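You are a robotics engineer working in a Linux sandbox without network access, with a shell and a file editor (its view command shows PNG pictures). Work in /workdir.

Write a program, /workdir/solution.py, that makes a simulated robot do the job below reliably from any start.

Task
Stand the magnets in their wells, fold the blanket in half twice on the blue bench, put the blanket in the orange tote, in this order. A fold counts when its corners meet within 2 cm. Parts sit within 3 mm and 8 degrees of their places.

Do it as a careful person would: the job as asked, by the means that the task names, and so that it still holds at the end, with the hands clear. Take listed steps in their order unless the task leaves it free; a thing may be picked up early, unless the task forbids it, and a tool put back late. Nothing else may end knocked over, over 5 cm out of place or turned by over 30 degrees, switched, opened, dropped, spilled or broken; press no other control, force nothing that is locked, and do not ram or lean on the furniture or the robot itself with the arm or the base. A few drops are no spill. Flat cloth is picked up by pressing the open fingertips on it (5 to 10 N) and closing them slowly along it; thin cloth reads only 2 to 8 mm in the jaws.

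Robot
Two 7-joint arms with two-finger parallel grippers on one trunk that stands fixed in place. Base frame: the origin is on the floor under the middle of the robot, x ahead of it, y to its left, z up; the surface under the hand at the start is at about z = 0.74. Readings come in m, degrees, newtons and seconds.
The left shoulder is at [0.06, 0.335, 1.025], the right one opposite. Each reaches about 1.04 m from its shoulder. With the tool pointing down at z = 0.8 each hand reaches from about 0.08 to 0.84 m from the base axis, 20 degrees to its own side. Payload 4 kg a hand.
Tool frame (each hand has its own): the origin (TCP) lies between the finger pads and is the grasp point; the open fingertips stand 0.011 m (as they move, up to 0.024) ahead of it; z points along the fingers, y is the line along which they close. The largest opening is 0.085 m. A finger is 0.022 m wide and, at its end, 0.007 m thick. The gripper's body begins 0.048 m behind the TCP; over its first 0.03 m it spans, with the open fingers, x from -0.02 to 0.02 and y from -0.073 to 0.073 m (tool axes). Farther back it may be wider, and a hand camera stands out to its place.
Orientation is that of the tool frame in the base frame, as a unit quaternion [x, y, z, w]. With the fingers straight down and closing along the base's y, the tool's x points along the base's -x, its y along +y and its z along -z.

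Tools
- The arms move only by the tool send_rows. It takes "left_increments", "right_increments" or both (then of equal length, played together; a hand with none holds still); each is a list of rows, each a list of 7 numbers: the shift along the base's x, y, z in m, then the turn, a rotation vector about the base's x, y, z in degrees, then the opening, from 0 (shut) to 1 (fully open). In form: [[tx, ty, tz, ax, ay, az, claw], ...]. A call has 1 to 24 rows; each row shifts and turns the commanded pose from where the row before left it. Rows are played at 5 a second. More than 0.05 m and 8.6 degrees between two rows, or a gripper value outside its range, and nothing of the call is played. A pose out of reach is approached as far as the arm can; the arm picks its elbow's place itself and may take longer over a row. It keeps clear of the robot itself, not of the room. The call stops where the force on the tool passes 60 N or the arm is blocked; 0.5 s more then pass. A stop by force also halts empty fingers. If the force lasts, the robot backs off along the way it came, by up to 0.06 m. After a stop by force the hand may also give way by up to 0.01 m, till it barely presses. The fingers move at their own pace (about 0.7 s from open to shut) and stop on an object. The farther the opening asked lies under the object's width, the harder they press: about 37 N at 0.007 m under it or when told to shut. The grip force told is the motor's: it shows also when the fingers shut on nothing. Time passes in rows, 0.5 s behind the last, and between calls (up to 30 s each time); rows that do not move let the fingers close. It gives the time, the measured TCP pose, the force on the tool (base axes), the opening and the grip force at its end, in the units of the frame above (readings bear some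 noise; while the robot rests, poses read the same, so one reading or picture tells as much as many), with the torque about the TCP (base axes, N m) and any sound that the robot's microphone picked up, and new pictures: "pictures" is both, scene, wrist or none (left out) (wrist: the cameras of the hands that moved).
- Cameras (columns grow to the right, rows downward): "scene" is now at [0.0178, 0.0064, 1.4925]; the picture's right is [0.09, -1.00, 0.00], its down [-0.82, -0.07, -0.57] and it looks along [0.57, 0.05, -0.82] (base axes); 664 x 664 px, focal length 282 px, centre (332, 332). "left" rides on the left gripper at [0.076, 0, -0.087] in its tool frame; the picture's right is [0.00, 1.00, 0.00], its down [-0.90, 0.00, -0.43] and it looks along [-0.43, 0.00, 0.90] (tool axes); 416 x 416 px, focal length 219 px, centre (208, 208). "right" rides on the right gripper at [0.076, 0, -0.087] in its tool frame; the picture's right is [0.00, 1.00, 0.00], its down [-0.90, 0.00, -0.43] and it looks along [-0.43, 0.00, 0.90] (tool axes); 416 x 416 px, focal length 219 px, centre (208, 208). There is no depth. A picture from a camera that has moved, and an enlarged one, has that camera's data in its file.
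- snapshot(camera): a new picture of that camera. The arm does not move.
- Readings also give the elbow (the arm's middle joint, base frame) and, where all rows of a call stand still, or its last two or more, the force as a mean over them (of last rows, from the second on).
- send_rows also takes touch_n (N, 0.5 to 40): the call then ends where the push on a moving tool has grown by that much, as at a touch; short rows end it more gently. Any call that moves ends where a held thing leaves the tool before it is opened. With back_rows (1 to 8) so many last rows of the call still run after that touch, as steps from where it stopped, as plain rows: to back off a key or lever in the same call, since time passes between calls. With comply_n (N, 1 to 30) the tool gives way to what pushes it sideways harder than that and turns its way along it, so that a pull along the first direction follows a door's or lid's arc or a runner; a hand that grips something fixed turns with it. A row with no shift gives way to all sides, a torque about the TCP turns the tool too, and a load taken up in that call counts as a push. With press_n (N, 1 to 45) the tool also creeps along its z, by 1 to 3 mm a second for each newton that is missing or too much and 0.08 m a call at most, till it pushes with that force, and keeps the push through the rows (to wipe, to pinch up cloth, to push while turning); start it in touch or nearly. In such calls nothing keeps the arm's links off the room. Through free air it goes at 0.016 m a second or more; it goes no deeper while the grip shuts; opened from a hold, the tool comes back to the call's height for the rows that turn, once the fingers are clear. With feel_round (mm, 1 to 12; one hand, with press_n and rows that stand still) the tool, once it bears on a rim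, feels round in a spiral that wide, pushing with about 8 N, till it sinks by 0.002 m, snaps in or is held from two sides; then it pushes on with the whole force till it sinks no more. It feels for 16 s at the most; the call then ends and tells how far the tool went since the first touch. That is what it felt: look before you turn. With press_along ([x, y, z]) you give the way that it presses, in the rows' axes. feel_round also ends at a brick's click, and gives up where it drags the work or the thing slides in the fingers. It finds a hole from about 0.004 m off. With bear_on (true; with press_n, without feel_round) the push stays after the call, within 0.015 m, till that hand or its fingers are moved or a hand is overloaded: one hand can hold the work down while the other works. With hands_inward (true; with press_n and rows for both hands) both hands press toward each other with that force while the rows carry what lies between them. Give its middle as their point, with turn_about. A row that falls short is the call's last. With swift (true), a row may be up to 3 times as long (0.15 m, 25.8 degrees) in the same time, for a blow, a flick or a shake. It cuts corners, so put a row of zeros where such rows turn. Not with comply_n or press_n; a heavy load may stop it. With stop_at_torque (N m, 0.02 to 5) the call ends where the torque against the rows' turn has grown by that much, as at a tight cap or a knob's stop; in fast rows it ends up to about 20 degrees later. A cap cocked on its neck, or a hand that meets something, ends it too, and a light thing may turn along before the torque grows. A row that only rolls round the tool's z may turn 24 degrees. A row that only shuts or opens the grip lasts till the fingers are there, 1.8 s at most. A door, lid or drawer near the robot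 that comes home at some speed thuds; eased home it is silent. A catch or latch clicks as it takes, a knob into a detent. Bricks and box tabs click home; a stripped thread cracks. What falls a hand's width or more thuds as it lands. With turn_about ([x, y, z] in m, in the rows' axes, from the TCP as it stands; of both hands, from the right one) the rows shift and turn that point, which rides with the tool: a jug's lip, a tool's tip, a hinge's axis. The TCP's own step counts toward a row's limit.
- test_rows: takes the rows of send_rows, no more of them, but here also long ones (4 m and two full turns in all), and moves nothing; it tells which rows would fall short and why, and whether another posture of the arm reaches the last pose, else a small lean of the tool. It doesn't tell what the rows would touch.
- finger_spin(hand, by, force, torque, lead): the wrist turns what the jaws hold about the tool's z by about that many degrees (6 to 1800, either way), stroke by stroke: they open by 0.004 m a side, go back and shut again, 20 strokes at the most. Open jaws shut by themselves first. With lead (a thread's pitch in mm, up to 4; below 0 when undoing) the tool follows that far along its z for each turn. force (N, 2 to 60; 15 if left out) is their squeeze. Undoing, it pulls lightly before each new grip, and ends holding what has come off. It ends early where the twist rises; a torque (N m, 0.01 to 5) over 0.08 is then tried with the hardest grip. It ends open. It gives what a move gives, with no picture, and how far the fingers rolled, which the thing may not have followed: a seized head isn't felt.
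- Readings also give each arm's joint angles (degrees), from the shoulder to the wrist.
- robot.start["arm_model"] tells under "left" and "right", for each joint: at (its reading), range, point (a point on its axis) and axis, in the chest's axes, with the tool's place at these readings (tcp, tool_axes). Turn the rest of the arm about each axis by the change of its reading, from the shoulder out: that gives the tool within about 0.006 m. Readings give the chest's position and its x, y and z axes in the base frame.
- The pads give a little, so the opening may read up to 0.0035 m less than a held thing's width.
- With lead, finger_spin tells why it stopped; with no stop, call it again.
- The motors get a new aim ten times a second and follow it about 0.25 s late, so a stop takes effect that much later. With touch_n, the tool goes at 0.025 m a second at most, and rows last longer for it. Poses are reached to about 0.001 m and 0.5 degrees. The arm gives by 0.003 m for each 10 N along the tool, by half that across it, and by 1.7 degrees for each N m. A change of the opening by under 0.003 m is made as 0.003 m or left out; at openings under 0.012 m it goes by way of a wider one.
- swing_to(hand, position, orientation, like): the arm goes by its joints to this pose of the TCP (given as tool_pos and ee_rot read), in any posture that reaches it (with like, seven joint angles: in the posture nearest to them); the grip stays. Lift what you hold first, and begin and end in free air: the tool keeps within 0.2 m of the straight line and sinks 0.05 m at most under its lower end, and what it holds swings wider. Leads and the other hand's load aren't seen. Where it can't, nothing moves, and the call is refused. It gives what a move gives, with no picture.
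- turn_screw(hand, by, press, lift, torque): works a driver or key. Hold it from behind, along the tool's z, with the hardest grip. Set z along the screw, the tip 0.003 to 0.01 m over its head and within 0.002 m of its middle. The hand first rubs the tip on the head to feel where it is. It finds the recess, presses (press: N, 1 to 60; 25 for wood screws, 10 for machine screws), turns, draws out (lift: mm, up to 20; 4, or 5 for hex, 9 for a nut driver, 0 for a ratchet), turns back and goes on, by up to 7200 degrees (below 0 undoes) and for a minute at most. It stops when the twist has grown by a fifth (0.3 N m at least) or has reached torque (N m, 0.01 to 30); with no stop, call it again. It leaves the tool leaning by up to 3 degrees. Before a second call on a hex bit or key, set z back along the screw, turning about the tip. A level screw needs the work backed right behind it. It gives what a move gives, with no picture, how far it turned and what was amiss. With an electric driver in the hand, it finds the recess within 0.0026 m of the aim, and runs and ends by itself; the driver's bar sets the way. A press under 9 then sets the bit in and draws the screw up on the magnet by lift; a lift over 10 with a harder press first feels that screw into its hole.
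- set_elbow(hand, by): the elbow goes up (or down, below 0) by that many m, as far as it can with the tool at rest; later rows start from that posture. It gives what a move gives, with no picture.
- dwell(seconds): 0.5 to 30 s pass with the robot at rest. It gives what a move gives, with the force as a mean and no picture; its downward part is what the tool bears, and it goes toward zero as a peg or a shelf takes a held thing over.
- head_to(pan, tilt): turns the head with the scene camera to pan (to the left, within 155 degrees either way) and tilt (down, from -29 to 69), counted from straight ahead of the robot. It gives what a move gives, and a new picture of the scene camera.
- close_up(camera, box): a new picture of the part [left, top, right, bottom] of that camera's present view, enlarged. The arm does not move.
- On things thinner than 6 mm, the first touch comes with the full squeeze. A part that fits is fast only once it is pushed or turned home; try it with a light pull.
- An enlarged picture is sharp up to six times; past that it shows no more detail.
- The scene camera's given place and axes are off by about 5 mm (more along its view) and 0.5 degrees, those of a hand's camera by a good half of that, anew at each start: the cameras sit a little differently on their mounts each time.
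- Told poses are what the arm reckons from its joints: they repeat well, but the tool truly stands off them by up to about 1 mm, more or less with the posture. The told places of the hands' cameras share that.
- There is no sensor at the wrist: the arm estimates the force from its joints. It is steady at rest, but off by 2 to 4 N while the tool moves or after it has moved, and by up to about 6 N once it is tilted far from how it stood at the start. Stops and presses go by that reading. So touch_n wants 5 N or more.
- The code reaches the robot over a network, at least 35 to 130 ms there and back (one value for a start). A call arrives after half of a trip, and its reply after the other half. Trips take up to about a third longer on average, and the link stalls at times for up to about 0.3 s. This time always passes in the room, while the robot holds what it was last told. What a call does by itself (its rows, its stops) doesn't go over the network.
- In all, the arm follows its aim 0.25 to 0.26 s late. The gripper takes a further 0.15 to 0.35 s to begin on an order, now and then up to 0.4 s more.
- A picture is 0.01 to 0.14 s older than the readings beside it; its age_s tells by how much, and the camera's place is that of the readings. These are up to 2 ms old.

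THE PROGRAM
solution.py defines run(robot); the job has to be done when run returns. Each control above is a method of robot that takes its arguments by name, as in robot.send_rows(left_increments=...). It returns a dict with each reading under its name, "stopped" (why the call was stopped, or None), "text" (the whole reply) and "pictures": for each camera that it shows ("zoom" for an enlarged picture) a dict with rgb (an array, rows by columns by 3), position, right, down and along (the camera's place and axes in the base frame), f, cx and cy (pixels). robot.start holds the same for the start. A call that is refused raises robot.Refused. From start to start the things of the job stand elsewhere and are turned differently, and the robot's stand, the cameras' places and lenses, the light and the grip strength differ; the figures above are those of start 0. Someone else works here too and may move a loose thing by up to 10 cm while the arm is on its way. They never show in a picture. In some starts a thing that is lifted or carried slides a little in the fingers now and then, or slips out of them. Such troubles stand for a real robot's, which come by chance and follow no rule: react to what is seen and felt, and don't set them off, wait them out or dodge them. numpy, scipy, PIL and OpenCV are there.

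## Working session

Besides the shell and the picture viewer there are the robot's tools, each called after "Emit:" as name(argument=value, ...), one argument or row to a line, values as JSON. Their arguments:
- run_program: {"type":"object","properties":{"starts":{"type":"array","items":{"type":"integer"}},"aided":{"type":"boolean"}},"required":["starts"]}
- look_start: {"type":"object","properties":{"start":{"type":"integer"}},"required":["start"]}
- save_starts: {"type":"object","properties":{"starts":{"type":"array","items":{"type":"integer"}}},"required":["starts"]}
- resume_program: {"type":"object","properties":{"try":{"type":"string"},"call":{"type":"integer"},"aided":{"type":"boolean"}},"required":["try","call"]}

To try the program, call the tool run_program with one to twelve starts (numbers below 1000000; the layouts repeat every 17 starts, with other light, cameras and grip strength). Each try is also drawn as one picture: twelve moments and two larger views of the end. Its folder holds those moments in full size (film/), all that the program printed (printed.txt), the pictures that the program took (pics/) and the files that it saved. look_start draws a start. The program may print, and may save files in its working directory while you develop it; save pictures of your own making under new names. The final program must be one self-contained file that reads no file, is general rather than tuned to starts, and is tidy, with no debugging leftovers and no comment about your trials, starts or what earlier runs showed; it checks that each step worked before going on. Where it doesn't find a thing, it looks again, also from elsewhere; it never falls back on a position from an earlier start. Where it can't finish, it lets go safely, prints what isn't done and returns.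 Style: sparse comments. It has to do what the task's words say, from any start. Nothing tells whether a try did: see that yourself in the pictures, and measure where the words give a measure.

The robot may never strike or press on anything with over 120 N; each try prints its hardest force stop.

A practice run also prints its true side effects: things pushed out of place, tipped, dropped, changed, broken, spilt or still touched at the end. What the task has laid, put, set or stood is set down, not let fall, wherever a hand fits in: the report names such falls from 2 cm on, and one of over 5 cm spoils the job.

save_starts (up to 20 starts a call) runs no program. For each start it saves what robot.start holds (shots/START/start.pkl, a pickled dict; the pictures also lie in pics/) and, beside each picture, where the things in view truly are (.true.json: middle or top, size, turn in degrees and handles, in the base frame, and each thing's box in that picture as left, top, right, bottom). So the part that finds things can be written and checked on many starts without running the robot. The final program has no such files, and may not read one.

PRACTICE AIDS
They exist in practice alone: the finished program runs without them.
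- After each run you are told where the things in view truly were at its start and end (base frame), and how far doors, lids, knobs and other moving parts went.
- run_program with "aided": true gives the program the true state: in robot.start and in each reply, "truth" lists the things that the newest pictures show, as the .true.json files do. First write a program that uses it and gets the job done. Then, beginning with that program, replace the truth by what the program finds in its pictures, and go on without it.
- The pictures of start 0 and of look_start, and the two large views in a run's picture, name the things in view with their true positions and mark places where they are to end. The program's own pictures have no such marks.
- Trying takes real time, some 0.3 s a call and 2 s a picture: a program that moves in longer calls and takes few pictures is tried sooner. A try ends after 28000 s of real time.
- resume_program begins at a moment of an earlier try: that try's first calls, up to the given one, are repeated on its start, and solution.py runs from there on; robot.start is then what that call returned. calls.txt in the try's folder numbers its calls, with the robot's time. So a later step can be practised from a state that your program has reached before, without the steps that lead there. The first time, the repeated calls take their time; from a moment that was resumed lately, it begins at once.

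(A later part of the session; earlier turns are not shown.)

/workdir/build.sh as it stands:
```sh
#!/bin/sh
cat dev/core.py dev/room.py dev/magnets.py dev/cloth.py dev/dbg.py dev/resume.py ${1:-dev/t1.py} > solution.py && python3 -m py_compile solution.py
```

```bash
cd /workdir && cat dev/cloth.py | head -420
```

```text
# ---------------------------------------------------------------- the blanket: shapes

SHORT, LONG = 0.355, 0.475
DIAGONAL = math.hypot(SHORT, LONG)
HANG_Z, CATCH_Z, CATCH_TILT = 1.52, 0.985, 95
JAWS, INSET, GATHER, BEND = 0.058, 0.026, 0.02, 0.0045
FOUR_PLIES = (0.0034, 0.007)


def trail(f, sign, length, taken, clear=0.025, last=0.012):
    """Stations that draw a hanging piece out flat round a frame's origin; `taken` of its length is in the fingers."""
    hang = length - taken
    path = ((-0.07, hang + clear), (0.07, hang - 0.055), (hang - 0.035, last + 0.028), (hang, last))
    return [f.shifted(sign * (a - length / 2), up) for a, up in path]


def haul(edge, hang):
    """Stations that lower a hanging piece before the bench's edge and draw it up over that."""
    return [edge.shifted(a, up) for a, up in ((-0.04, hang + 0.04), (-0.04, 0.04), (0.02, 0.03), (hang + 0.03, 0.015))]


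def crease(corners, trust=(1, 1)):
    """The line that best mirrors each side's two corners onto each other, and the width across."""
    left, right = corners.mean(1)
    f = line(left, right)

    def misfit(x):
        g = Frame(f(x[0]), f.az + x[1])
        return [t * e for t, (a, b) in zip(trust, corners) for e in ((a + b - 2 * g.origin) @ g.ahead, (a - b) @ g.left)]

    shift, turn = optimize.least_squares(misfit, [0, 0], x_scale=[0.001, 0.2], gtol=1e-14).x
    return Frame(f(shift), f.az + turn), norm(left - right)


def crossing(f, g):
    """Where the crosswise axes of two frames meet."""
    return f(0, g.local(f.origin)[0] / -(f.left @ g.ahead))


class Outline:
    """The blanket as one picture shows it, laid onto the bench top."""
    CELL = 0.0015

    def __init__(self, view, bench, centre, radius=0.45, z=TOP + 0.002):
        cells = grid(at(centre, z), radius, self.CELL)
        warm, green = view.sample((view.r - view.b) / (view.r + view.b), cells), view.sample(view.g / view.r, cells, 1)
        cloth = (warm > 0.06) & (green > 0.68) & (view.sample(view.r, cells) > 35) & (bench.read(bench.space, cells) > -0.03)
        ring = next(iter(rings(ndimage.binary_opening(cloth, np.ones((3, 3))))), None)
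        if ring is None or cv2.contourArea(ring) * self.CELL ** 2 < 0.001:
            raise Setback('the blanket is not in view')
        self.view = view
        self.inside = at(cells[filled(ring, cloth)], TOP)
        self.rim = at(cells[ring[:, 1], ring[:, 0]], TOP)
        backdrop = ndimage.binary_dilation((warm < -0.04) | (green < 0.62), np.ones((3, 3)), 4)
        self.clear = self.rim[backdrop[ring[:, 1], ring[:, 0]]]
        self.centre = self.inside.mean(0)

    def lobe(self, point, radius=0.04):
        """The share of a disc round a rim point that is cloth, and the way into the cloth."""
        near = self.inside[norm(self.inside - point) < radius]
        return len(near) * self.CELL ** 2 / (math.pi * radius ** 2), unit(near.mean(0) - point)

    def corner(self, toward):
        """The corner that stands out most that way, the way into it, and whether it lies flat and square."""
        index = (self.rim @ toward).argmax()
        tip = self.rim[index]
        ring = np.roll(self.rim, -index, 0)
        a, b = line(ring[35], ring[4]), line(ring[-35], ring[-4])
        if abs(a.left @ b.left) < 0.35 and self.view.shows(tip) and norm(crossing(a, b) - tip) < 0.008:
            return crossing(a, b), unit(a.left + b.left), True
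        return tip, self.lobe(tip)[1], False

    def edge(self, f, offsets, reach=0.04):
        """The straight edge near a frame's crosswise axis between two offsets, and how far the rim strays from it."""
        ahead, left = f.local(self.clear)
        near = (abs(ahead) < reach) & (left > min(offsets)) & (left < max(offsets))
        if near.sum() * self.CELL < 0.03:
            raise Setback('an edge of the blanket is not where it should be')
        fit = optimize.least_squares(lambda x: x[0] + x[1] * left[near] - ahead[near], [np.median(ahead[near]), 0],
                                     x_scale=[0.001, 0.01], loss='soft_l1', f_scale=0.001, gtol=1e-14)
        return Frame(f(fit.x[0]), f.az - math.degrees(fit.x[1])), np.percentile(abs(fit.fun), 90)

    def corners(self, az):
        """Where the four edges meet, by side (left, right) and end (ahead, behind), and how ragged the edges are."""
        centre, _, turn = cv2.minAreaRect(self.rim[:, :2].astype(np.float32))
        edges = []
        for quarter in (0, 180, 90, -90):
            f = Frame(np.r_[centre, TOP], az + wrap(4 * (turn - az)) / 4 + quarter)
            ahead, left = f.local(self.rim)
            edges.append(self.edge(f.shifted(ahead.max()), 0.75 * np.array([left.min(), left.max()])))
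        frames, strays = zip(*edges)
        return np.array([[crossing(side, end) for end in frames[:2]] for side in frames[2:]]), np.array(strays)


# ---------------------------------------------------------------- the blanket: where to work

class Layout:
    """Chooses places and hand poses that both arms reach with ease."""

    def __init__(self, bench):
        self.bench = bench
        self.plan_hanging()
        self.plan_flaps()
        self.plan_sheet()

    def frames(self, footprint, count=500):
        """Frames in which the points (ahead, left, margin) lie on free bench."""
        spots = self.bench.spots
        turns = self.bench.front.az + np.arange(-120, 121, 7.5)
        turns = turns[abs(wrap(turns - heading(self.bench.middle) / 2)) < 70]
        every = Frame(np.repeat(spots, len(turns), 0), np.tile(turns, len(spots)))
        lack = np.max([margin - self.bench.room(every(a, s)) for a, s, margin in footprint], 0)
        fitting = np.flatnonzero(lack <= max(np.sort(lack)[10], 0))
        near = norm(every.origin[fitting, :2]) < norm(every.origin[fitting, :2]).min() + 0.2
        return every[np.random.default_rng(0).permutation(fitting[near])[:count]]

    def plan_hanging(self):
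        """A place over the free bench where either hand can hold the blanket up for the other."""
        spots = self.bench.spots[self.bench.room(self.bench.spots) > 0.13][::3]
        total = 2 * np.maximum(0.2 - self.bench.room(spots), 0)
        holds, takes = {}, {}
        turns = self.bench.front.az + np.arange(-67.5, 68, 7.5)
        for h in HANDS:
            holds[h], cost = easiest(h, at(spots, HANG_Z), tilt=70, tilts=(50, 120), swing=60)
            q = pose(at(spots, CATCH_Z)[:, None], turns, CATCH_TILT)
            _, y, z = axes(q)
            effort = np.max([strain(h, moved(q, d)) for d in (0.05 * z, -0.17 * z + 0.06 * y, -0.17 * z - 0.06 * y)], 0)
            effort += (wrap(turns - outward(h, spots)[:, None] + SIDE[h] * 20) / 150) ** 2
            takes[h] = turns[effort.argmin(1)]
            total += cost + effort.min(1)
        best = total.argmin()
        self.axis = spots[best]
        self.hold_pose = {h: holds[h][best] for h in HANDS}
        self.take_heading = {h: takes[h][best] for h in HANDS}

    def plan_flaps(self):
        """Where to lay the blanket when it hangs from its diagonal, and which hand then keeps its corner."""
        f = self.frames([(a, s * w, m) for s in (1, -1)
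                         for a, w, m in ((0, 0.27, 0.02), (0, 0.17, 0.04), (0, 0.06, 0.04), (0.24, 0.12, 0.06))])
        cost = sum(easiest(h, f(a, SIDE[h] * 0.27, up), tilts=tilts)[1] for h in HANDS
                   for a, up, tilts in ((0.3, 0.25, (20, 70)), (0, 0.06, (0, 40))))
        picking = np.array([easiest(OTHER[h], f(0.22, SIDE[h] * 0.08))[1] for h in HANDS])
        best = (cost + 2 * picking.min(0)).argmin()
        self.flaps, self.keeper = f[best], HANDS[picking[:, best].argmin()]

    def plan_sheet(self):
        """Where to draw the blanket out flat, toward the robot."""
        f = self.frames([(a * LONG / 2, s * SHORT / 2, 0.02) for s in (1, 0, -1) for a in (1.2, 0.3, -0.3, -1)], 300)
        cost = self.effort(self.spreading(f, SHORT - 0.06)) + 2 * self.astride(f, SHORT)[1]
        self.sheet = f[(cost + abs(f.az - self.bench.front.az) / 200).argmin()]

    def hazard(self, poses):
        """A cost for hands that come near each other or the things on the bench."""
        low = sum(np.maximum(0.01 - self.bench.headroom(balls(h, poses[h])[..., 1:9, :], RADII[1:9]), 0) for h in HANDS)
        return (np.maximum(0.06 - clearance(poses), 0) / 0.04) ** 2 + (low / 0.01) ** 2

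    def pair(self, options):
        """The best of both hands' choices taken together, and its cost."""
        (a, left), (b, right) = (options[h] for h in HANDS)
        cost = left[..., :, None] + right[..., None, :] + self.hazard({'left': a[..., :, None, :], 'right': b[..., None, :, :]})
        cost = cost.reshape(left.shape[:-1] + (-1,))
        i, j = np.divmod(cost.argmin(-1), right.shape[-1])
        return {'left': pick(a, i), 'right': pick(b, j)}, cost.min(-1)

    def effort(self, track):
        """A quick estimate of a track's cost."""
        return sum(sum(c.min(-1) for _, c in options.values())
                   + np.minimum(self.hazard({h: pick(q, c.argmin(-1)) for h, (q, c) in options.items()}), 1)
                   for options in track)

    def astride(self, f, width):
        """The best poses for pinching the two ends of a crease, and their cost."""
        turns, leans = np.repeat([-90, 90], 7), np.tile(np.arange(-20, 41, 10), 2)
        q = {h: pose(f(0, SIDE[h] * (width / 2 - INSET))[..., None, :], f.az[..., None] + turns, leans) for h in HANDS}
        return self.pair({h: (q[h], strain(h, q[h]) + ((leans - 10) / 80) ** 2) for h in HANDS})

    def spreading(self, f, width):
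        """Both hands' choices on the way that lays the blanket down by a short edge."""
        for g in trail(f, -1, LONG, 0.035, last=0.025):
            up = g.origin[..., 2].max() - TOP
            yield {h: choices(h, g(0, SIDE[h] * width / 2), g.az, 40 + 30 * up, (0, 55 + 90 * up), 45) for h in HANDS}

    def track(self, start, grips, stations):
        """Both hands' choices on the way that lifts a pinched line and takes it through the stations."""
        width = norm(grips['left'][:3] - grips['right'][:3])
        first = stations[0]
        lift = [Frame(at(start.origin + s * (first.origin - start.origin), TOP + r * (first.origin[..., 2] - TOP + 0.02)),
                      start.az + s * wrap(first.az - start.az)) for s, r in ((0.05, 0.5), (0.2, 1), (0.6, 1))]
        for g in lift + stations:
            up = g.origin[..., 2].max() - TOP
            options = {h: choices(h, g(0, SIDE[h] * width / 2), q[3] + g.az - start.az, q[4], (-20, 40 + 100 * up),
                                  roll=45 if up < 0.035 else 60) for h, q in grips.items()}
            yield {h: (q, cost + ((q[..., 4] - grips[h][4]) / 50) ** 2) for h, (q, cost) in options.items()}

    def into_tote(self, place, start, sign, length):
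        """Stations that lay the packet across the tote."""
        f = Frame(place.origin, place.az + math.copysign(90, wrap(start.az - place.az)))
        return trail(f.shifted(sign * 0.006, FLOOR), sign, length, GATHER, clear=0.05, last=0.008)

    def plan_folds(self, start, place):
        """Where at the bench's edge the first fold is drawn up; the second crease, and the way the packet is drawn."""
        edge, hang = self.bench.edge(SHORT / 2 + 0.02), LONG / 2 - GATHER
        hauling = self.effort(self.track(start, self.astride(start, SHORT)[0], haul(edge, hang))) + norm(edge.origin - start.origin)
        plans = []
        for turn, sign in itertools.product((90, -90), (1, -1)):
            creases = Frame(edge(0.03 + LONG / 4), edge.az + turn)
            cost = hauling + sum(3 * self.astride(creases.shifted(sign * a), LONG / 2)[1] for a in (0, 0.05))
            f = creases[cost.argmin()]
            packing = self.track(f, self.astride(f, LONG / 2)[0], self.into_tote(place, f, sign, SHORT / 2))
            plans.append((cost.min() + sum(self.pair(options)[1] for options in packing), haul(edge[cost.argmin()], hang), f, sign))
        print('packing', [(round(float(c), 1), float(f.az), s) for c, _, f, s in plans])
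        return min(plans, key=lambda plan: plan[0])[1:]


# ---------------------------------------------------------------- the blanket: handling

class Blanket:
    def __init__(self, arms, bench, bed):
        self.arms, self.bench, self.layout = arms, bench, Layout(bench)
        self.bed = bed
        self.whereabouts = bench.heap

    def place(self):
        """The middle of the tote's large compartment."""
        return self.bench.tote.shifted(self.bed)

    def check_hold(self, *hands):
        if not all(self.arms.holds(h) for h in hands or HANDS):
            raise Setback('the blanket slipped out')

    def gather(self, poses, opening, above=0.04):
        """Presses the open fingertips on the cloth and shuts them along it."""
        arms = self.arms
        for h in poses:
            arms.claw[h] = opening / STROKE
        low = 0.008 - 0.012 * (opening / STROKE) ** 2
        arms.glide({h: [moved(q, (up + 0.00018 * abs(q[4])) * UP) for up in (above, low)] for h, q in poses.items()})
        for widths in ([opening] * 4, np.linspace(opening, 0.012, round(opening / 0.006))):
            arms.play({h: [[0] * 6 + [w / STROKE] for w in widths] for h in poses}, press_n=8, press_along=[0, 0, -1])
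        arms.grip(poses, 0)
        print('pinch', [(arms.gap(h), arms.now[h + '_grasp_force']) for h in poses])

    def take_all_plies(self, hand, toward):
        """Gathers a little more, from either side in turn, until the jaws lie tight on four plies."""
        arms, q = self.arms, self.arms.pose(hand)
        for offset in (0.003, -0.002, 0.003, None):
            if FOUR_PLIES[0] + 0.0005 * (arms.now[hand + '_grasp_force'] < 20) < arms.gap(hand) < FOUR_PLIES[1]:
                return
            if offset is None:
                raise Setback('could not pinch all plies')
            arms.go(hand, moved(arms.pose(hand), 0.005 * UP), ease=False)
            arms.grip([hand], 0.028)
            self.gather({hand: pose(at(q[:3], TOP) + offset * toward, *q[3:])}, 0.028, 0.008)

    def lift(self, *hands):
        """Lifts what was pinched off the bench; tells whether it came along."""
        self.arms.play({h: [[0, 0, 0.012, 0, 0, 0, 0]] * 2 + [[0] * 7] for h in hands})
        return all(self.arms.holds(h) for h in hands)

    def pinch(self, hand, q, opening):
        self.gather({hand: q}, opening)
        return self.lift(hand)

    def carry(self, frame, width, stations, **options):
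        """Moves both hands side by side through stations (ahead, up, tilt) of a frame."""
        ways = {h: [easiest(h, frame(a, SIDE[h] * width / 2, up), None, tilt, (0, 45 + min(200 * up, 55)))[0]
                    for a, up, tilt in stations] for h in HANDS}
        self.arms.glide(ways, **options)
        self.check_hold()

    def follow(self, track):
        """Brings the hanging piece to rest at the first of four last stations, and lays it down through the others."""
        track = [self.layout.pair(options)[0] for options in track]
        for part, step, rest in ((track[:-3], 0.04, 3), (track[-3:], 0.028, 0)):
            self.arms.glide({h: [p[h] for p in part] for h in HANDS}, step=step, rest=rest)
            print('follow', [self.arms.gap(h) for h in HANDS])
            self.check_hold()

    def sweep_off(self, ahead, opening=0.026):
        """Opens the fingers and brushes the gathered cloth down ahead of them."""
        arms = self.arms
        arms.grip(HANDS, opening)
        steps = (0.008 * UP, 0.008 * UP + ahead, 0.08 * UP + ahead)
        arms.glide({h: [moved(arms.pose(h), d) for d in steps] for h in HANDS}, step=0.02)

    def span(self):
        return norm(self.arms.tip('left') - self.arms.tip('right'))

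    def stretch(self, most):
        """Draws the hands apart until the cloth is taut; gives the span."""
        arms = self.arms
        between = arms.tip('left') - arms.tip('right')
        more = max(most - norm(between), 0.004) / 2 * unit(between)
        arms.glide({h: [moved(arms.pose(h), SIDE[h] * more)] for h in HANDS}, step=0.01, ease=False, touch_n=7)
        print('stretch', self.span())
        self.check_hold()
        return self.span()

    def put_down(self):
        """Sets whatever is held down on the free bench, and opens the hands."""
        arms = self.arms
        tips = {h: arms.tip(h) for h in HANDS if arms.holds(h)}
        try:
            if tips:
                middle = np.mean(list(tips.values()), 0)
                self.whereabouts = self.layout.axis
                for spot, up in ((middle, 0.45), (self.whereabouts, 0.45), (self.whereabouts, 0.06)):
                    arms.glide({h: [easiest(h, at(p - middle + spot, TOP + up), tilts=(0, 40 + 130 * up))[0]]
                                for h, p in tips.items()})
        finally:
            arms.grip(HANDS, max(JAWS, *map(arms.gap, HANDS)))
            arms.rise(*HANDS)

    # From the heap to a short edge

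    def take_any(self):
        """Pinches the heap at its most pointed end."""
        for attempt in range(4):
            outline = self.inspect(self.whereabouts, 0.33)
            self.whereabouts = outline.centre
            rim = outline.rim[::8]
            lobes = [outline.lobe(p) for p in rim]
            spots = rim + (0.03 + 0.012 * attempt) * np.array([inward for _, inward in lobes])
            hand = nearer(outline.centre)
            q, cost = easiest(hand, spots, swing=30)
            cost += 3 * np.array([share for share, _ in lobes]) - 2 * norm(rim - outline.centre)
            cost += (self.bench.read(self.bench.space, q) < 0.04) + 3 * (abs(self.bench.tote.outside(q)) < 0.05)
            self.arms.reach({hand: moved(q[cost.argmin()], 0.12 * UP)})
            if self.pinch(hand, q[cost.argmin()], JAWS + 0.008 * attempt):
                return hand
        raise Setback('could not pick up the blanket')

    def hoist(self, hand):
        arms = self.arms
        over = easiest(hand, at(arms.tip(hand), max(arms.tip(hand)[2], 1.2)), tilt=55, tilts=(0, 90))[0]
        arms.go(hand, over, self.layout.hold_pose[hand])
        self.whereabouts = self.layout.axis
        self.check_hold(hand)

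    def hanging_mask(self, view):
        labels, _ = ndimage.label(view.yellow())
        x = view.pixel(at(self.layout.axis, view.place[2] + 0.1))[0]
        strip = labels[:6, max(int(x) - 110, 0):int(x) + 110]
        counts = np.bincount(strip.ravel(), minlength=2)[1:]
        return ndimage.binary_dilation(np.isin(labels, 1 + np.flatnonzero(counts > 12)))

    def level_with_eye(self, taker):
        """Lowers the blanket until its end is level with the free hand's camera."""
        arms, holder = self.arms, OTHER[taker]
        for _ in range(5):
            view = arms.look(taker)
            rows, columns = np.nonzero(self.hanging_mask(view))
            rise = 0.14
            if len(rows) > 50:
                rays = view.ray(np.c_[columns, rows])
                rise = (rays[:, 2] / norm(rays[:, :2])).min() * norm((self.layout.axis - view.place)[:2])
            if abs(rise) < 0.012:
                return view
            arms.go(holder, moved(arms.pose(holder), -rise * UP), rest=2)
            self.check_hold(holder)
        raise Setback('the hanging blanket is not in view')

    def lowest_end(self, taker):
        """The lowest end of the hanging blanket, carved out of two views from the side."""
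        arms, axis = self.arms, self.layout.axis
        front = pose(at(axis, CATCH_Z), self.layout.take_heading[taker], CATCH_TILT)
        _, y, z = axes(front)
        first, second = (moved(front, -0.17 * z + SIDE[taker] * s * y) for s in (-0.06, 0.06))
        (arms.go if norm(arms.tip(taker) - first[:3]) < 0.2 else arms.swing)(taker, first)
        views = [self.level_with_eye(taker), arms.view_from(taker, second)]
        ticks = np.arange(-0.13, 0.131, 0.004)
        levels = views[0].place[2] + np.arange(-0.03, 0.06, 0.003)
        cells = at(axis, 0) + np.stack(np.meshgrid(ticks, ticks, levels), -1).reshape(-1, 3)
        for view in views:
            cells = cells[view.sample(self.hanging_mask(view), cells) > 0.5]
        if len(cells) < 30:
            raise Setback('the hanging blanket is not in view')
        low = np.sort(cells[:, 2])[2]
        end = cells[cells[:, 2] < low + 0.005].mean(0)
        for rise in (0.01, 0.02):
            layer = cells[(abs(cells[:, 2] - low - rise) < 0.004) & (norm((cells - end)[:, :2]) < 0.03)]
            end = layer.mean(0) if len(layer) else end
        return at(end, low)

    def catch_lowest(self, taker):
        """Takes the lowest end with the free hand; gives the length that hung."""
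        arms = self.arms
        for attempt in range(3):
            end = self.lowest_end(taker)
            print('end', end)
            q = pose(end + (0.022 + 0.008 * attempt) * UP, self.layout.take_heading[taker], CATCH_TILT)
            z = axes(q)[2]
            arms.go(taker, moved(q, -0.08 * z), moved(q, (0.025 + 0.012 * attempt) * z), step=0.03)
            arms.grip([taker], 0)
            if arms.holds(taker):
                return arms.tip(OTHER[taker])[2] - end[2]
            arms.grip([taker], STROKE)
            arms.go(taker, moved(q, -0.12 * z))
        raise Setback('could not catch the hanging end')

    def level(self, taker, width):
        """Brings the two held ends to the same height, side by side."""
        arms, holder = self.arms, OTHER[taker]
        f = Frame(self.layout.axis, self.bench.front.az + np.arange(-45.0, 46, 15))
        cost = sum(easiest(h, f(0, SIDE[h] * width / 2, 0.5), None, 55, (0, 90))[1] for h in HANDS)
        f = Frame(f.origin, f.az[(cost + ((f.az - self.layout.flaps.az) / 100) ** 2).argmin()])
        near = {h: easiest(h, f(0, SIDE[h] * min(width / 2, 0.14), 0.5), None, 55, (0, 90))[0] for h in HANDS}
        arms.go(holder, near[holder])
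        arms.swing(taker, near[taker])
        if not arms.at_ease(holder):
            arms.swing(holder, near[holder])
        self.carry(f, width, [(0, 0.5, 55)])

    def leave_to(self, holder):
        """The other hand lets go and gets out of the way."""
        arms, hand = self.arms, OTHER[holder]
        arms.grip([hand], STROKE)
        q = arms.pose(hand)
```

```bash
cd /workdir && cat dev/cloth.py | tail -n +421
```

```text
        arms.go(hand, moved(q, -0.05 * axes(q)[2]), moved(q, -0.05 * axes(q)[2] + 0.08 * way(q[3] + SIDE[hand] * 90)))

    def hold_diagonal(self, holder):
        """Hand over hand, by the lowest end, until two opposite corners are held."""
        for _ in range(5):
            taker = OTHER[holder]
            self.hoist(holder)
            length = self.catch_lowest(taker)
            print('length', length)
            likely = length > DIAGONAL - 0.155
            self.level(taker, length - 0.02 if likely else min(length - 0.06, 0.34))
            if likely and self.stretch(DIAGONAL + 0.015) > DIAGONAL - 0.08:
                return
            self.leave_to(taker)
            holder = taker
        raise Setback('found no two opposite corners')

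    def take_flap(self):
        """Lays the two free corners on the bench and changes one hand over to the one next to the other hand."""
        arms, f, keeper = self.arms, self.layout.flaps, self.layout.keeper
        picker, centre = OTHER[keeper], f(0.16, SIDE[keeper] * 0.02)
        self.carry(f, self.span() - 0.01, [(0.3, 0.27, 45), (0.27, 0.21, 40), (0.15, 0.15, 30), (0, 0.05, 25)], step=0.035)
        for _ in range(3):
            arms.grip([picker], STROKE)
            arms.rise(picker, z=0.9)
            if not arms.at_ease(picker):
                arms.swing(picker, arms.rest_pose(picker))
            outline = Outline(arms.view_from(picker, eye(picker, centre, 0.25)), self.bench, centre, 0.25)
            tip, inward, square = outline.corner(way(f.az + SIDE[keeper] * 25))
            print('flap', tip, inward, square, apart(tip, arms.tip(keeper)))
            if not square or apart(tip, arms.tip(keeper)) > SHORT + 0.005:
                break
            if self.pinch(picker, easiest(picker, tip + 0.028 * inward, heading(-inward), 15, swing=15)[0], 0.05):
                return True
        return False

    def hold_short_edge(self, holder):
        arms = self.arms
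        for _ in range(4):
            self.hold_diagonal(holder)
            holder = self.layout.keeper
            if self.take_flap():
                arms.glide({h: [moved(arms.pose(h), 0.12 * UP)] for h in HANDS})
                self.carry(self.layout.sheet, SHORT - 0.12, [(0, 0.53, 55)])
                if SHORT - 0.1 < self.stretch(SHORT + 0.015) < SHORT - 0.005:
                    return
                holder = OTHER[holder]
                self.leave_to(holder)
            else:
                arms.claw[OTHER[holder]] = 1.0
                arms.go(OTHER[holder], arms.rest_pose(OTHER[holder]))
        raise Setback('could not get hold of a short edge')

    # Folding

    def inspect(self, centre, height, z=TOP + 0.002):
        """The outline from above, by the hand that gets there more easily."""
        hand = nearer(at(centre, TOP + height))
        view = self.arms.view_at(hand, eye(hand, centre - 0.05 * way(outward(hand, centre)), height))
        return Outline(view, self.bench, centre, z=z)

    def measure(self, f, length, width, z=TOP + 0.002):
        """The corners of the piece, which must lie flat and be of the given size."""
        self.whereabouts = f.origin
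        corners, strays = self.inspect(f.origin, 0.1 + 0.45 * max(length, width), z).corners(f.az)
        lengths, widths = norm(corners[:, 0] - corners[:, 1]) - length, norm(corners[0] - corners[1]) - width
        print('size', 1000 * lengths, 1000 * widths, 1000 * strays, corners[..., :2].ravel())
        if max(abs(lengths).max(), abs(widths).max()) > 0.03:
            raise Setback('the blanket does not lie as it should')
        return corners

    def spread(self):
        """From a held short edge to a blanket that lies flat; gives its corners."""
        f = self.layout.sheet
        self.follow(self.layout.spreading(f, self.span() - 0.008))
        self.sweep_off(-0.02 * f.ahead, JAWS)
        corners = self.measure(f, LONG, SHORT)
        corners[:, 1] = corners[:, 0] + LONG * unit(corners[:, 1] - corners[:, 0])
        return corners

    def hover(self, f, width, height):
        """Takes both hands over the ends of a line; gives the outlines that they see."""
        reply = self.arms.reach({h: moved(q, height * UP) for h, q in self.layout.astride(f, width)[0].items()}, 'wrist')
        return [Outline(self.arms.look(h, reply), self.bench, f.origin, 0.35) for h in HANDS]

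    def refine(self, corners, ends):
        """The corners again, each side's as the hand over that side sees the given ends."""
        f, width = crease(corners)
        corners = corners.copy()
        for side, outline in enumerate(self.hover(f, width, 0.6 * norm(corners[0, 0] - corners[0, 1]) - 0.08)):
            inward = np.array([0.02, 0.11]) * (2 * side - 1)
            try:
                shifts = [outline.edge(Frame(corners[side, end], f.az), inward, 0.015)[0].origin - corners[side, end] for end in ends]
            except Setback:
                continue
            print('refine', side, [round(1000 * s @ f.ahead, 1) for s in shifts])
            corners[side] += shifts
        return corners

    def take_along(self, stations):
        """Lifts the pinched line, so that the plies hang together, and lays them down through the stations."""
        grips = {h: self.arms.pose(h) for h in HANDS}
        if not self.lift(*HANDS):
            raise Setback('could not pinch the crease')
        self.follow(self.layout.track(line(*(at(grips[h][:3], TOP) for h in HANDS)), grips, stations))

    def fold_once(self, corners):
        """Folds the long way, by the crease; gives the plan for the second fold."""
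        f, width = crease(self.refine(corners, [0]))
        stations, second, sign = self.layout.plan_folds(f, self.place())
        self.gather(self.layout.astride(f, width)[0], 0.042)
        self.take_along(stations)
        self.sweep_off(0.03 * stations[0].ahead)
        return self.measure(second, SHORT, LONG / 2), sign

    def fold_again(self, corners, sign):
        """Folds across the first fold and lets go; gives the hand at the open side, and both hands' last holds."""
        arms = self.arms
        opener = HANDS[int((corners[0, 0] - corners[1, 0]) @ self.bench.ahead > 0)]
        f, width = crease(self.refine(corners, [0, 1]), [1 if h == opener else 0.4 for h in HANDS])
        packet, ahead = f.shifted(sign * 0.04), sign * f.ahead
        self.gather(self.layout.astride(f.shifted(-sign * BEND), width)[0], 0.05)
        self.take_all_plies(opener, -ahead)
        self.take_along(trail(packet, sign, SHORT / 2, GATHER + 0.004, last=0.006))
        holds = {h: arms.pose(h) for h in HANDS}
        arms.grip(HANDS, 0.035)
        arms.rise(*HANDS, z=TOP + 0.08)
        self.measure(packet, SHORT / 2, LONG / 2)
        return opener, holds

    def put_away(self, opener, holds, sign):
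        """Takes the packet by the ridge that the fingers left, and lays it in the tote."""
        arms = self.arms
        start = line(*(at(holds[h][:3], TOP) for h in HANDS))
        stations = self.layout.into_tote(self.place(), start, sign, SHORT / 2)
        arms.reach({h: moved(q, 0.07 * UP) for h, q in holds.items()})
        arms.grip(HANDS, 0.04)
        arms.glide({h: [moved(q, -0.002 * UP)] for h, q in holds.items()})
        arms.grip(HANDS, 0)
        print('pinch', [(arms.gap(h), arms.now[h + '_grasp_force']) for h in HANDS])
        self.take_all_plies(opener, sign * start.ahead)
        self.take_along(stations)
        self.sweep_off(0.02 * sign * stations[0].ahead)
        self.measure(Frame(self.place().origin, stations[0].az), SHORT / 2, LONG / 2, TOP + FLOOR + 0.002)

    def fold_and_store(self, corners):
        corners, sign = self.fold_once(corners)
        self.bench.tote = survey_tote(self.arms, self.bench.tote)[0]
        self.put_away(*self.fold_again(corners, sign), sign)
```

```bash
cd /workdir && cat dev/magnets.py
```

```text
# ---------------------------------------------------------------- the magnets

KNOB, KNOB_LEVEL, WELL, WELL_DEPTH, WELL_LEVEL = 0.011, 0.029, 0.017, 0.01, 0.011
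CARRY = 0.047


def knobs(view, level=KNOB_LEVEL):
    return [p for p in view.patches(view.deep_blue(), TOP + level) if 0.65 * KNOB < p.radius < 1.6 * KNOB]


def wells(view):
    red = view.r - (view.g + view.b) / 2
    floors = (view.r > 1.2 * view.g) & (red > 15) & (red > 0.45 * ndimage.maximum_filter(red, 7))
    return [p for p in view.patches(floors, TOP + WELL_LEVEL) if 0.75 * WELL < p.radius < 1.2 * WELL and p.roundness > 0.75]


def apart(a, b):
    return norm((a - b)[..., :2])


def nearest(patches, point):
    best = min(patches, key=lambda p: apart(p.middle, point), default=None)
    if best is None or apart(best.middle, point) > 0.02:
        raise Setback('a magnet or a well is not where it was seen')
    return best


def lying_way(knob):
    """The way from the stem to the knob of a magnet that lies on its side."""
    spread = knob.points - knob.middle
    along, across = np.linalg.svd(spread, full_matrices=False)[2][:2]
    return along * np.sign((spread @ along) @ (spread @ across) ** 2)


def gripping(point, az, tilt, foot):
    """The pose in which the fingertips hold the knob of a magnet that stands at a point."""
    q = pose(at(point, TOP + foot + KNOB_LEVEL), az, tilt)
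    return moved(q, 0.011 * axes(q)[2])


def peering(point, az, tilt):
    """A pose from which the hand's camera looks steeply down on a point, past the fingers."""
    q = pose(at(point, TOP + 0.075), az, np.minimum(tilt, 30))
    x, _, z = axes(q)
    slant = np.radians(np.clip(0, q[..., 4:5] - 20, q[..., 4:5] + 8))
    return moved(q, at(0.111 * z - 0.076 * x, 0) - 0.15 * np.tan(slant) * way(q[..., 3]))


class Magnets:
    def __init__(self, arms, tote):
        self.arms, self.tote = arms, tote
        self.seats = []

    def loose(self, view):
        """The magnets in view that have not been stood in a well."""
        return [p.middle for p in knobs(view) if self.tote.outside(p.middle) < 0.25
                and all(apart(p.middle, self.tote(*seat)) > 0.01 for seat in self.seats)]

    def survey(self):
        """The loose magnets and the empty wells."""
        self.tote, view = survey_tote(self.arms, self.tote)
        seen = [p.middle for p in knobs(view, FLOOR + KNOB_LEVEL)]
        self.seats = [seat for seat in self.seats if any(apart(p, self.tote(*seat)) < 0.006 for p in seen)]
        print('survey', len(self.seats), np.array(self.loose(view)).ravel(), len(wells(view)))
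        return self.loose(view), [p.middle for p in wells(view) if self.tote.outside(p.middle) < -WELL]

    def search(self):
        """Looks for loose magnets all round the tote."""
        for ahead, left in ((0.2, 0), (-0.25, 0), (0, -0.25), (0, 0.3), (0.25, -0.2), (0.25, 0.3)):
            spot = self.tote(ahead, left, 0.3)
            hand = nearer(spot)
            q = eye(hand, spot, 0.3)
            if strain(hand, q) < 1:
                loose = [p for p in self.loose(self.arms.view_at(hand, q)) if self.tote.outside(p) > 0]
                if loose:
                    return loose
        return []

    def foot(self, magnet):
        return FLOOR * (self.tote.outside(magnet) < 0)

    def effort(self, hand, q):
        idle = OTHER[hand]
        return (strain(hand, q) + straightness(hand, q) + (wrap(q[..., 3] - outward(hand, q)) / 250) ** 2
                + 5 * (clearance({hand: q, idle: self.arms.rest_pose(idle)}) < 0.08))

    def plan(self, magnet, well, others):
        """The hand, its tilt, and its headings at the magnet and at the well."""
        tote, tilts = self.tote, np.arange(-25, 41, 5)
        picks = gripping(magnet, (tote.az + np.arange(0, 360, 15))[:, None], tilts, 0)
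        drops = gripping(well, (tote.az + np.arange(0, 360, 90))[:, None], tilts, FLOOR)
        x, y, z = (a[..., None, :] for a in axes(picks))
        edges = np.array(list(itertools.product((-0.011, 0, 0.011), (-0.028, -0.018, 0.018, 0.028), (0, 0.02))))
        fingers = picks[..., None, :3] + edges[:, :1] * x + edges[:, 1:2] * y - edges[:, 2:] * z
        divider = abs(tote.local(fingers)[0] - tote.divider(well)) + np.maximum(tote.outside(fingers), 0)
        room = np.min([abs(tote.outside(fingers)), divider, *(apart(fingers, p) - KNOB for p in others)], 0).min(-1)
        plans = []
        for h in HANDS:
            pick_cost, drop_cost = (self.effort(h, q) + strain(h, peering(p, q[..., 3], tilts))
                                    for q, p in ((picks, magnet), (drops, well)))
            pick_cost += (np.maximum(0.012 - room, 0) / 0.008) ** 2
            drop_cost[1::2] += 0.15
            cost = pick_cost.min(0) + drop_cost.min(0) + (tilts / 45) ** 2
            i = cost.argmin()
            plans.append((cost[i], h, tilts[i], picks[pick_cost[:, i].argmin(), i, 3], drops[drop_cost[:, i].argmin(), i, 3]))
        print('plan', min(plans))
        return min(plans)[1:]

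    def calibrate(self, hand):
        for spot in (self.tote(0.1, 0.25), self.tote(0.05), self.tote(0, 0.2), self.tote(0.3, 0.2)):
            if hand not in self.arms.shift:
                self.arms.view_at(hand, eye(hand, spot, 0.1))

    def carry(self, hand, *points, **options):
        self.arms.go(hand, *points, **options)
        if not self.arms.holds(hand):
            raise Setback('the magnet slipped out')

    def grasp(self, hand, q):
        """Comes down round the knob and grips it."""
        arms = self.arms
        arms.go(hand, moved(q, 0.045 * UP), moved(q, 0.028 * UP))
        arms.go(hand, q, step=0.005, ease=False, touch_n=8)
        if arms.tip(hand)[2] > q[2] + 0.011:
            raise Setback('something is in the way of the fingers')
        arms.grip([hand], 0)
        print('miss', q[:3] - arms.tip(hand), arms.gap(hand))
        if not KNOB < arms.gap(hand) < 2.4 * KNOB:
            raise Setback('missed the magnet')

    def lower(self, hand, q):
        """Comes down toward a pose until the magnet bears on something; gives the height that is left."""
        self.carry(hand, moved(q, -0.008 * UP), step=0.0025, ease=False, touch_n=7)
        return self.arms.tip(hand)[2] - q[2]

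    def bring(self, hand, q, up=0.02):
        """Carries the magnet over the tote's rim, and down to just above a pose."""
        here = self.arms.pose(hand)
        z = max(here[2], q[2] + CARRY - FLOOR)
        self.carry(hand, moved(here, (z - here[2]) * UP), moved(q, (z - q[2]) * UP), step=0.035)
        self.carry(hand, moved(q, up * UP), step=0.005, ease=False, touch_n=8)

    def set_upright(self, hand, view, magnet):
        """Lays a tipped magnet out on the tote's floor, where there is room to turn it onto its base."""
        arms, foot = self.arms, self.foot(magnet)
        knob = nearest(knobs(view, foot + KNOB), magnet)
        axis = lying_way(knob)
        flips, tilts = np.array([0, 180])[:, None, None], np.arange(0, 31, 10)[:, None]
        ways = self.tote.az + np.arange(0, 360, 15)
        spots = self.tote(0, 0, FLOOR) + 0.06 * way(ways)
        start = pose(at(knob.middle + 0.004 * axis, TOP + foot + 0.004), heading(axis) + flips, tilts)
        start[..., 2] += KNOB * np.sin(np.radians(tilts))
        rest = pose(spots, ways + flips, tilts)
        rest[..., 2] = start[..., 2] - foot + FLOOR
        under, over = pose(spots + 0.006 * UP, ways, -25), pose(spots + 0.03 * UP, ways, 55)
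        cost = sum(self.effort(hand, q) for q in (start, rest, under, over)) + (tilts / 30) ** 2
        i, j, k = np.unravel_index(cost.argmin(), cost.shape)
        print('upright', cost.min(), knob.middle, axis, start[i, j, 0], rest[i, j, k])
        arms.claw[hand] = 0.04 / STROKE
        self.grasp(hand, start[i, j, 0])
        self.bring(hand, rest[i, j, k], 0.008)
        self.lower(hand, rest[i, j, k])
        arms.grip([hand], 0.04)
        arms.rise(hand, z=TOP + 0.06)
        knob = nearest(knobs(arms.view_from(hand, peering(spots[k], ways[k], 0), rest=2), FLOOR + KNOB), spots[k])
        axis = lying_way(knob)
        self.grasp(hand, pose(at(knob.middle + 0.002 * axis, under[k, 2]), heading(axis), -25))
        self.bring(hand, over[k], 0.014)
        self.lower(hand, over[k])
        arms.grip([hand], 0.045)

    def insert(self, hand, q):
        """Lowers the held magnet into a well, trying round the aim if it lands on the rim."""
        self.bring(hand, q, WELL_DEPTH + 0.005)
        for offset in (np.zeros(3), *0.0017 * way(q[3] + np.array([0, 180, 60, 240, 120, 300]))):
            if offset.any():
                self.carry(hand, moved(self.arms.pose(hand), 0.004 * UP), moved(q, offset + (WELL_DEPTH + 0.005) * UP))
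            height = self.lower(hand, moved(q, offset))
            print('height', height, q[:3] - self.arms.tip(hand))
            if height < 0.7 * WELL_DEPTH:
                return
        raise Setback('the magnet did not go into its well')

    def move(self, magnet, well, others):
        """Looks closely at the well and at the magnet, and brings the one into the other."""
        arms, foot = self.arms, self.foot(magnet)
        hand, tilt, pick_az, drop_az = self.plan(magnet, well, others)
        self.calibrate(hand)
        arms.reach({hand: moved(peering(well, drop_az, tilt), 0.04 * UP)})
        arms.claw[hand] = (0.031 if foot else 0.036) / STROKE
        grip = None
        try:
            if well is not magnet:
                well = nearest(wells(arms.view_from(hand, peering(well, drop_az, tilt), rest=2)), well).middle
            view = arms.view_from(hand, peering(magnet, pick_az, tilt), rest=2)
            knob = nearest(knobs(view, foot + KNOB_LEVEL), magnet)
            print('knob', knob.middle, knob.radius, knob.roundness, 'well', well)
            if knob.roundness < 0.84:
                return self.set_upright(hand, view, knob.middle)
            q = gripping(knob.middle, pick_az, tilt, foot)
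            self.grasp(hand, q)
            grip = arms.pose(hand)
            ahead = (q - grip)[:3] @ way(pick_az)
            if well is magnet:
                grip = pose(self.tote(0, 0, grip[2] - TOP), pick_az, tilt)
                raise Setback('a magnet covers the last well')
            self.insert(hand, gripping(well - ahead * way(drop_az), drop_az, tilt, FLOOR + grip[2] - q[2]))
            self.seats.append(self.tote.local(well))
        except Setback as setback:
            print('setback', setback)
            if arms.holds(hand):
                grip = pose(self.tote(0, 0, 0.03), *arms.pose(hand)[3:]) if grip is None else grip
                self.bring(hand, grip, 0.012)
                self.lower(hand, moved(grip, -0.015 * UP))
        finally:
            arms.grip([hand], max(0.031, arms.gap(hand)))
            arms.rise(hand, z=TOP + 0.08)

    def stand(self):
        """Stands the magnets in the wells; tells whether all wells are full."""
        for _ in range(16):
            loose, empty = self.survey()
            empty = empty or [p for p in loose if self.tote.outside(p) < 0]
            if self.seats and not empty:
                return True
            loose = loose or self.search()
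            if not loose or not empty:
                break
            magnet = min(loose, key=self.tote.outside)
            others = [p for p in loose if p is not magnet] + [self.tote(*seat) for seat in self.seats]
            self.move(magnet, max(empty, key=lambda p: apart(p, magnet)), others)
        return False
```

```bash
cd /workdir && for f in dbg resume t12 t20 t23 off chk_plan; do echo "=== $f"; cat dev/$f.py; done; cat dev/lg.sh dev/sum.sh var.sh
```

```text
=== dbg


import time as _time, traceback as _tb, builtins as _bi, json as _json
np.set_printoptions(precision=4, suppress=True, linewidth=220, legacy='1.25')
_LOG = open('log.txt', 'w', buffering=1)
def print(*a):
    _LOG.write('## ' + ' '.join(map(str, a)) + '\n')
    if a[0] in ('size', 'follow', 'pinch', 'stretch') and _SPY and 'blanket' in _SPY[0].truth:
        c = _SPY[0].corners(); d = [int(1000 * norm(c[i] - c[j])) for i, j in ((0, 1), (1, 2), (2, 3), (3, 0), (0, 2), (1, 3))]
        rel = np.round(1000 * (c - c.mean(0))).astype(int).tolist() if max(d) < 80 else np.round(1000 * (c - [0, 0, TOP])).astype(int).tolist()
        _LOG.write(f'##      TRUE {d} {rel} top {_SPY[0].truth["blanket"]["top_z"]}\n')
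_SPY = []

class Spy:
    def __init__(s, robot):
        _SPY.append(s); s.r = robot; s.start = robot.start; s.Refused = robot.Refused; s.n = 0; s.truth = {}; s.note(robot.start); s.t0 = _time.time(); s.last = None
    def note(s, r):
        for t in r.get('truth') or []: s.truth[t['name']] = t
    def corners(s): return np.array(s.truth['blanket']['own_corners'])
    def __getattr__(s, name):
        def f(**k):
            r = getattr(s.r, name)(**k); s.n += 1; s.note(r)
            who = '<'.join(x.name for x in _tb.extract_stack()[::-1] if x.name not in ('f', 'call', 'play', 'glide', 'go', '<module>', 'run', '<listcomp>', '<dictcomp>'))
            who = '<'.join(who.split('<')[:3])
            line = f'[{s.n}] {name} {who} t={r.get("time")} real={_time.time()-s.t0:.0f} {"+".join(r.get("pictures") or {})}'
            if 'time' in r:
                for h in HANDS:
                    if h + '_increments' in k or k.get('hand') == h:
                        tip = np.array(r[h + '_tool_pos']) + Rotation.from_quat(r[h + '_ee_rot']).apply([0, 0, TIP])
                        line += f' | {h[0]} {tip} F{r[h+"_ft_force"]} gap {r[h+"_finger_gap"]} g{r[h+"_grasp_force"]} q{np.round(r[h+"_joint angles"]).astype(int)}'
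            _LOG.write(line + '\n')
            for l in r['text'].split('\n'):
                if not l.startswith(('left_', 'right_', 'time', 'chest', 'head pan', 'left joints', 'right joints', 'taken', 'stops so far')): _LOG.write('     > ' + l[:200] + '\n')
            if 'blanket' in s.truth and s.truth['blanket']['own_corners'] != s.last:
                s.last = s.truth['blanket']['own_corners']
                _LOG.write(f'     c {s.last} open {s.truth["blanket"]["lies_open"]} top {s.truth["blanket"]["top_z"]}\n')
            return r
        return f
=== resume


def resumed(robot, centre=(0.52, -0.265), az=0.0, claw=1.0):
    arms = Arms.__new__(Arms); arms.robot = robot; arms.now = robot.start; arms.claw = {h: claw for h in HANDS}; arms.gain = {}; arms.shift = {}
    tote = Tote.__new__(Tote); Frame.__init__(tote, np.array([*centre, TOP]), az); tote.length, tote.width = 0.345, 0.228
    bench = Bench.__new__(Bench); bench.tote = tote
    bench.cells = cells = grid(tote(0.1, 0.4), Bench.RADIUS, Bench.CELL)
    u, v = tote.local(cells)
    bench.space = np.minimum.reduce([u + 0.21, 0.42 - u, v + 0.21, 0.71 - v]); bench.clutter = np.maximum(0.71 - v, 0)
    bench.heap = tote(0.05, 0.42); bench.front = Frame(tote(-0.21, 0.3), az); bench.ahead = bench.front.ahead
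    spots = cells[::3, ::3].reshape(-1, 3)
    bench.spots = spots[(bench.room(spots) > 0.012) & (norm(spots - bench.heap) < 0.55)]
    bench.middle = bench.spots[bench.room(bench.spots).argmax()]
    arms.focus = bench.middle
    return arms, bench

mm = lambda x: np.round(1000 * np.array(x)).astype(int).tolist()
def state(robot, arms, name, g):
    c = robot.corners(); d = c - c.mean(0)
    print(name, mm(np.c_[d @ g.ahead, d @ g.left, d[:, 2]]), 'worst', mm(max(norm(p - q) for p in c for q in c)), 'mid', mm(c.mean(0)), [arms.gap(h) for h in HANDS], robot.truth['blanket']['top_z'], robot.truth['blanket']['lies_open'])
=== t12

def run(robot):
    robot = Spy(robot)
    try:
        arms = Arms(robot)
        for h in HANDS: arms.swing(h, arms.rest_pose(h))
        for h in HANDS: arms.look(h)
        m = Magnets(arms, sight_tote(arms))
        print('rough', m.tote.origin, m.tote.az, m.tote.length, m.tote.width, robot.truth.get('tote'))
        print('RESULT', m.stand())
        bench = survey_bench(arms, m.tote)
        print('bench', bench.front.az, m.tote.local(bench.front.origin), m.tote.local(bench.middle), bench.room(bench.middle), m.tote.local(bench.heap))
    except Exception:
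        print(_tb.format_exc())
        arms.look('scene')
=== t20

def run(robot):
    robot = Spy(robot)
    try:
        arms, bench = resumed(robot, claw=1.0)
        b = Blanket(arms, bench, 0.0275)
        arms.rise(*HANDS)
        corners = b.measure(Frame(np.array([0.56, 0.08, TOP]), 0.0), LONG, SHORT)
        corners[:, 1] = corners[:, 0] + LONG * unit(corners[:, 1] - corners[:, 0])
        b.fold_and_store(corners)
    except Exception:
        print(_tb.format_exc())
        arms.look('scene')
=== t23


def head_zoom(arms, p, half=0.06):
    v = View(arms.call('snapshot', camera='scene')['pictures']['scene']) if not hasattr(arms, 'head') else arms.head
    arms.head = v
    x, y = v.pixel(p); r = 55
    arms.call('close_up', camera='scene', box=[int(x - r), int(y - r), int(x + r), int(y + r)])

def grips_(arms): return [(arms.gap(h), arms.now[h + '_grasp_force']) for h in HANDS]

def run(robot):
    robot = Spy(robot)
    try:
        arms, bench = resumed(robot, claw=1.0)
        b = Blanket(arms, bench, 0.0275)
        f, width = Frame(np.array([0.4535, 0.0545, TOP]), 89.8), 0.235
        g = Frame(f.origin, -90.0)
        grips = b.layout.astride(f, width)[0]
        print(grips)
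        b.gather(grips, KKK)
        for _ in range(2):
            weak = [h for h in HANDS if arms.now[h + '_grasp_force'] < 20]
            if weak:
                arms.glide({h: [moved(arms.pose(h), 0.003 * UP)] for h in weak}, ease=False)
                arms.grip(weak, 0.025); arms.grip(weak, 0)
                print('again', grips_(arms))
        b.lift(*HANDS)
        def go(stations, bank, **k):
            arms.glide({h: [pose(s(0, SIDE[h] * (width / 2 - INSET)), grips[h][3], grips[h][4], bank) for s in stations] for h in HANDS}, **k)
        packet = f.shifted(0.0)
        for bank, last, extra in ((0, 0.014, 0), (-35, 0.022, 0), (0, 0.03, 0.03)):
            st = trail(packet, -1, SHORT / 2, 0.024, last=last)
            go([Frame(at(f(-0.04), 0.88), f.az), st[0]], bank, step=0.04, rest=3)
            state(robot, arms, f'hang {bank}', g)
            go(st[1:], bank, step=0.028)
            state(robot, arms, f'laid {bank} {last}', g)
            if extra:
                go([st[-1].shifted(-extra)], bank, step=0.02)
                state(robot, arms, f'dragged', g)
                go([st[-1].shifted(-extra - 0.012, -0.018)], bank, step=0.02)
                state(robot, arms, f'down', g)
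        head_zoom(arms, arms.tip('left'))
        held = {h: arms.pose(h) for h in HANDS}
        arms.grip(HANDS, 0.035)
        arms.glide({h: [moved(q, 0.06 * UP)] for h, q in held.items()}, pictures='wrist')
        head_zoom(arms, held['left'][:3])
        arms.call('close_up', camera='left', box=[148, 180, 268, 300])
        state(robot, arms, 'free', g)
        arms.glide({h: [moved(q, -0.006 * UP)] for h, q in held.items()})
        arms.grip(HANDS, 0)
        print('again', grips_(arms))
        b.lift(*HANDS)
        st = trail(packet, -1, SHORT / 2, 0.024)
        go([Frame(at(f(-0.04), 0.88), f.az), st[0]], 0, step=0.04, rest=3)
        state(robot, arms, 'hang', g)
    except Exception:
        print(_tb.format_exc())
        arms.look('scene')
=== off
import sys, json, time, pickle, glob
exec(''.join(open(f'/workdir/dev/{f}.py').read() for f in ('core','room','magnets','cloth')))
from PIL import Image
np.set_printoptions(precision=4,suppress=True,linewidth=200,legacy='1.25')
def start(s): return pickle.load(open(f'/workdir/shots/{s}/start.pkl','rb'))
def truth(s,cam='scene'):
    d=json.load(open(f'/workdir/shots/{s}/pics/000_{cam}.true.json')); return d if isinstance(d,list) else d['things']
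def load(png):
    d=json.load(open(png[:-4]+'.json')); d['rgb']=np.array(Image.open(png).convert('RGB')); return d
def balanced(p): return View(p, View(p).white_balance())
def tool_of(p, hand='right'):
    S=start(0); q=S['pictures'][hand]; R0=Rotation.from_quat(S[hand+'_ee_rot']).as_matrix()
    A0=np.array([q['right'],q['down'],q['along']]); A=np.array([p['right'],p['down'],p['along']])
    R=A.T@A0@R0; off=R0.T@(np.array(q['position'])-S[hand+'_tool_pos'])
    return np.array(p['position'])-R@off, Rotation.from_matrix(R)
def calibrated(run, hand='right'):
    fs=sorted(glob.glob(f'{run}/pics/*_{hand}.png'))[1:]
    gain=View(load(fs[0])).white_balance(); sh=[]
    for f in fs:
        p=load(f); x=View(p).mount_error(*tool_of(p,hand),0.0852)
        if x is not None: sh.append(x)
    return fs,gain,np.array(sh)
=== chk_plan
exec(open('/workdir/dev/off.py').read()); exec(open('/workdir/dev/resume.py').read())
np.set_printoptions(precision=2,suppress=True,linewidth=200,legacy='1.25')
class R: start={}
def show(name,tr):
    print('  ',name,'clr',np.array([clearance(p) for p in tr]))
    for h in HANDS: print('      ',h[0],' '.join('%.2f(%d,%d,%d)'%(norm(joints(h,p[h])[0]-SHOULDER[h]),wrap(p[h][3]-outward(h,joints(h,p[h])[0])),p[h][4],p[h][5]) for p in tr))
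for s in map(int,sys.argv[1:] or [0,2,3,4,5,1,7,9,14,15]):
    T={t['name']:t for t in truth(s)}['tote']
    _,bench=resumed(R,T['centre'][:2],wrap(T['yaw']+90.0)); t=time.time(); tote=bench.tote
    L=Layout(bench); uv=lambda f: (np.array(tote.local(f.origin)), float(wrap(f.az-tote.az)))
    print('=====',s,'axis',np.array(tote.local(L.axis)),'flaps',uv(L.flaps),L.keeper,'sheet',uv(L.sheet),'%.1fs'%(time.time()-t))
    go=lambda tr:[L.pair(o)[0] for o in tr]
    show('spread',go(L.spreading(L.sheet,0.29)))
    gr=L.astride(L.sheet,SHORT)[0]; place=tote.shifted(0.0275); st,f,sign=L.plan_folds(L.sheet,place); piece=f
    show('fold1 %s'%(uv(piece),),[gr]+go(L.track(L.sheet,gr,st)))
    place=tote.shifted(0.0275)
    gr=L.astride(f,LONG/2)[0]
    show('fold2',[gr]+go(L.track(f,gr,trail(f,sign,SHORT/2,GATHER))))
    f=f.shifted(sign*0.05); gr=L.astride(f,LONG/2)[0]
    show('tote',[gr]+go(L.track(f,gr,L.into_tote(place,f,sign,SHORT/2)))); print('   %.1fs'%(time.time()-t))
#!/bin/sh
sed -e 's/send_rows //; s/<_run_code//; s/<_run_module_as_main//; s/real=[0-9]*//; s/ q\[[^]]*\]//g; s/np.float64//g; s/array//g; s/F\[[^]]*\] //g' runs/$1*/log.txt | cut -c1-${2:-170}
#!/bin/sh
# usage: sum.sh run-prefix
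for d in runs/$1_start*; do echo "== $d"; grep -E '^## |Setback|Error|out of reach' $d/log.txt | grep -v -E '^## (Trace|plan)|raise ' | cut -c1-${2:-200}; done
#!/bin/sh
sed "s/KKK/$2/" $1 > /tmp/var.py && ./build.sh /tmp/var.py; date
```

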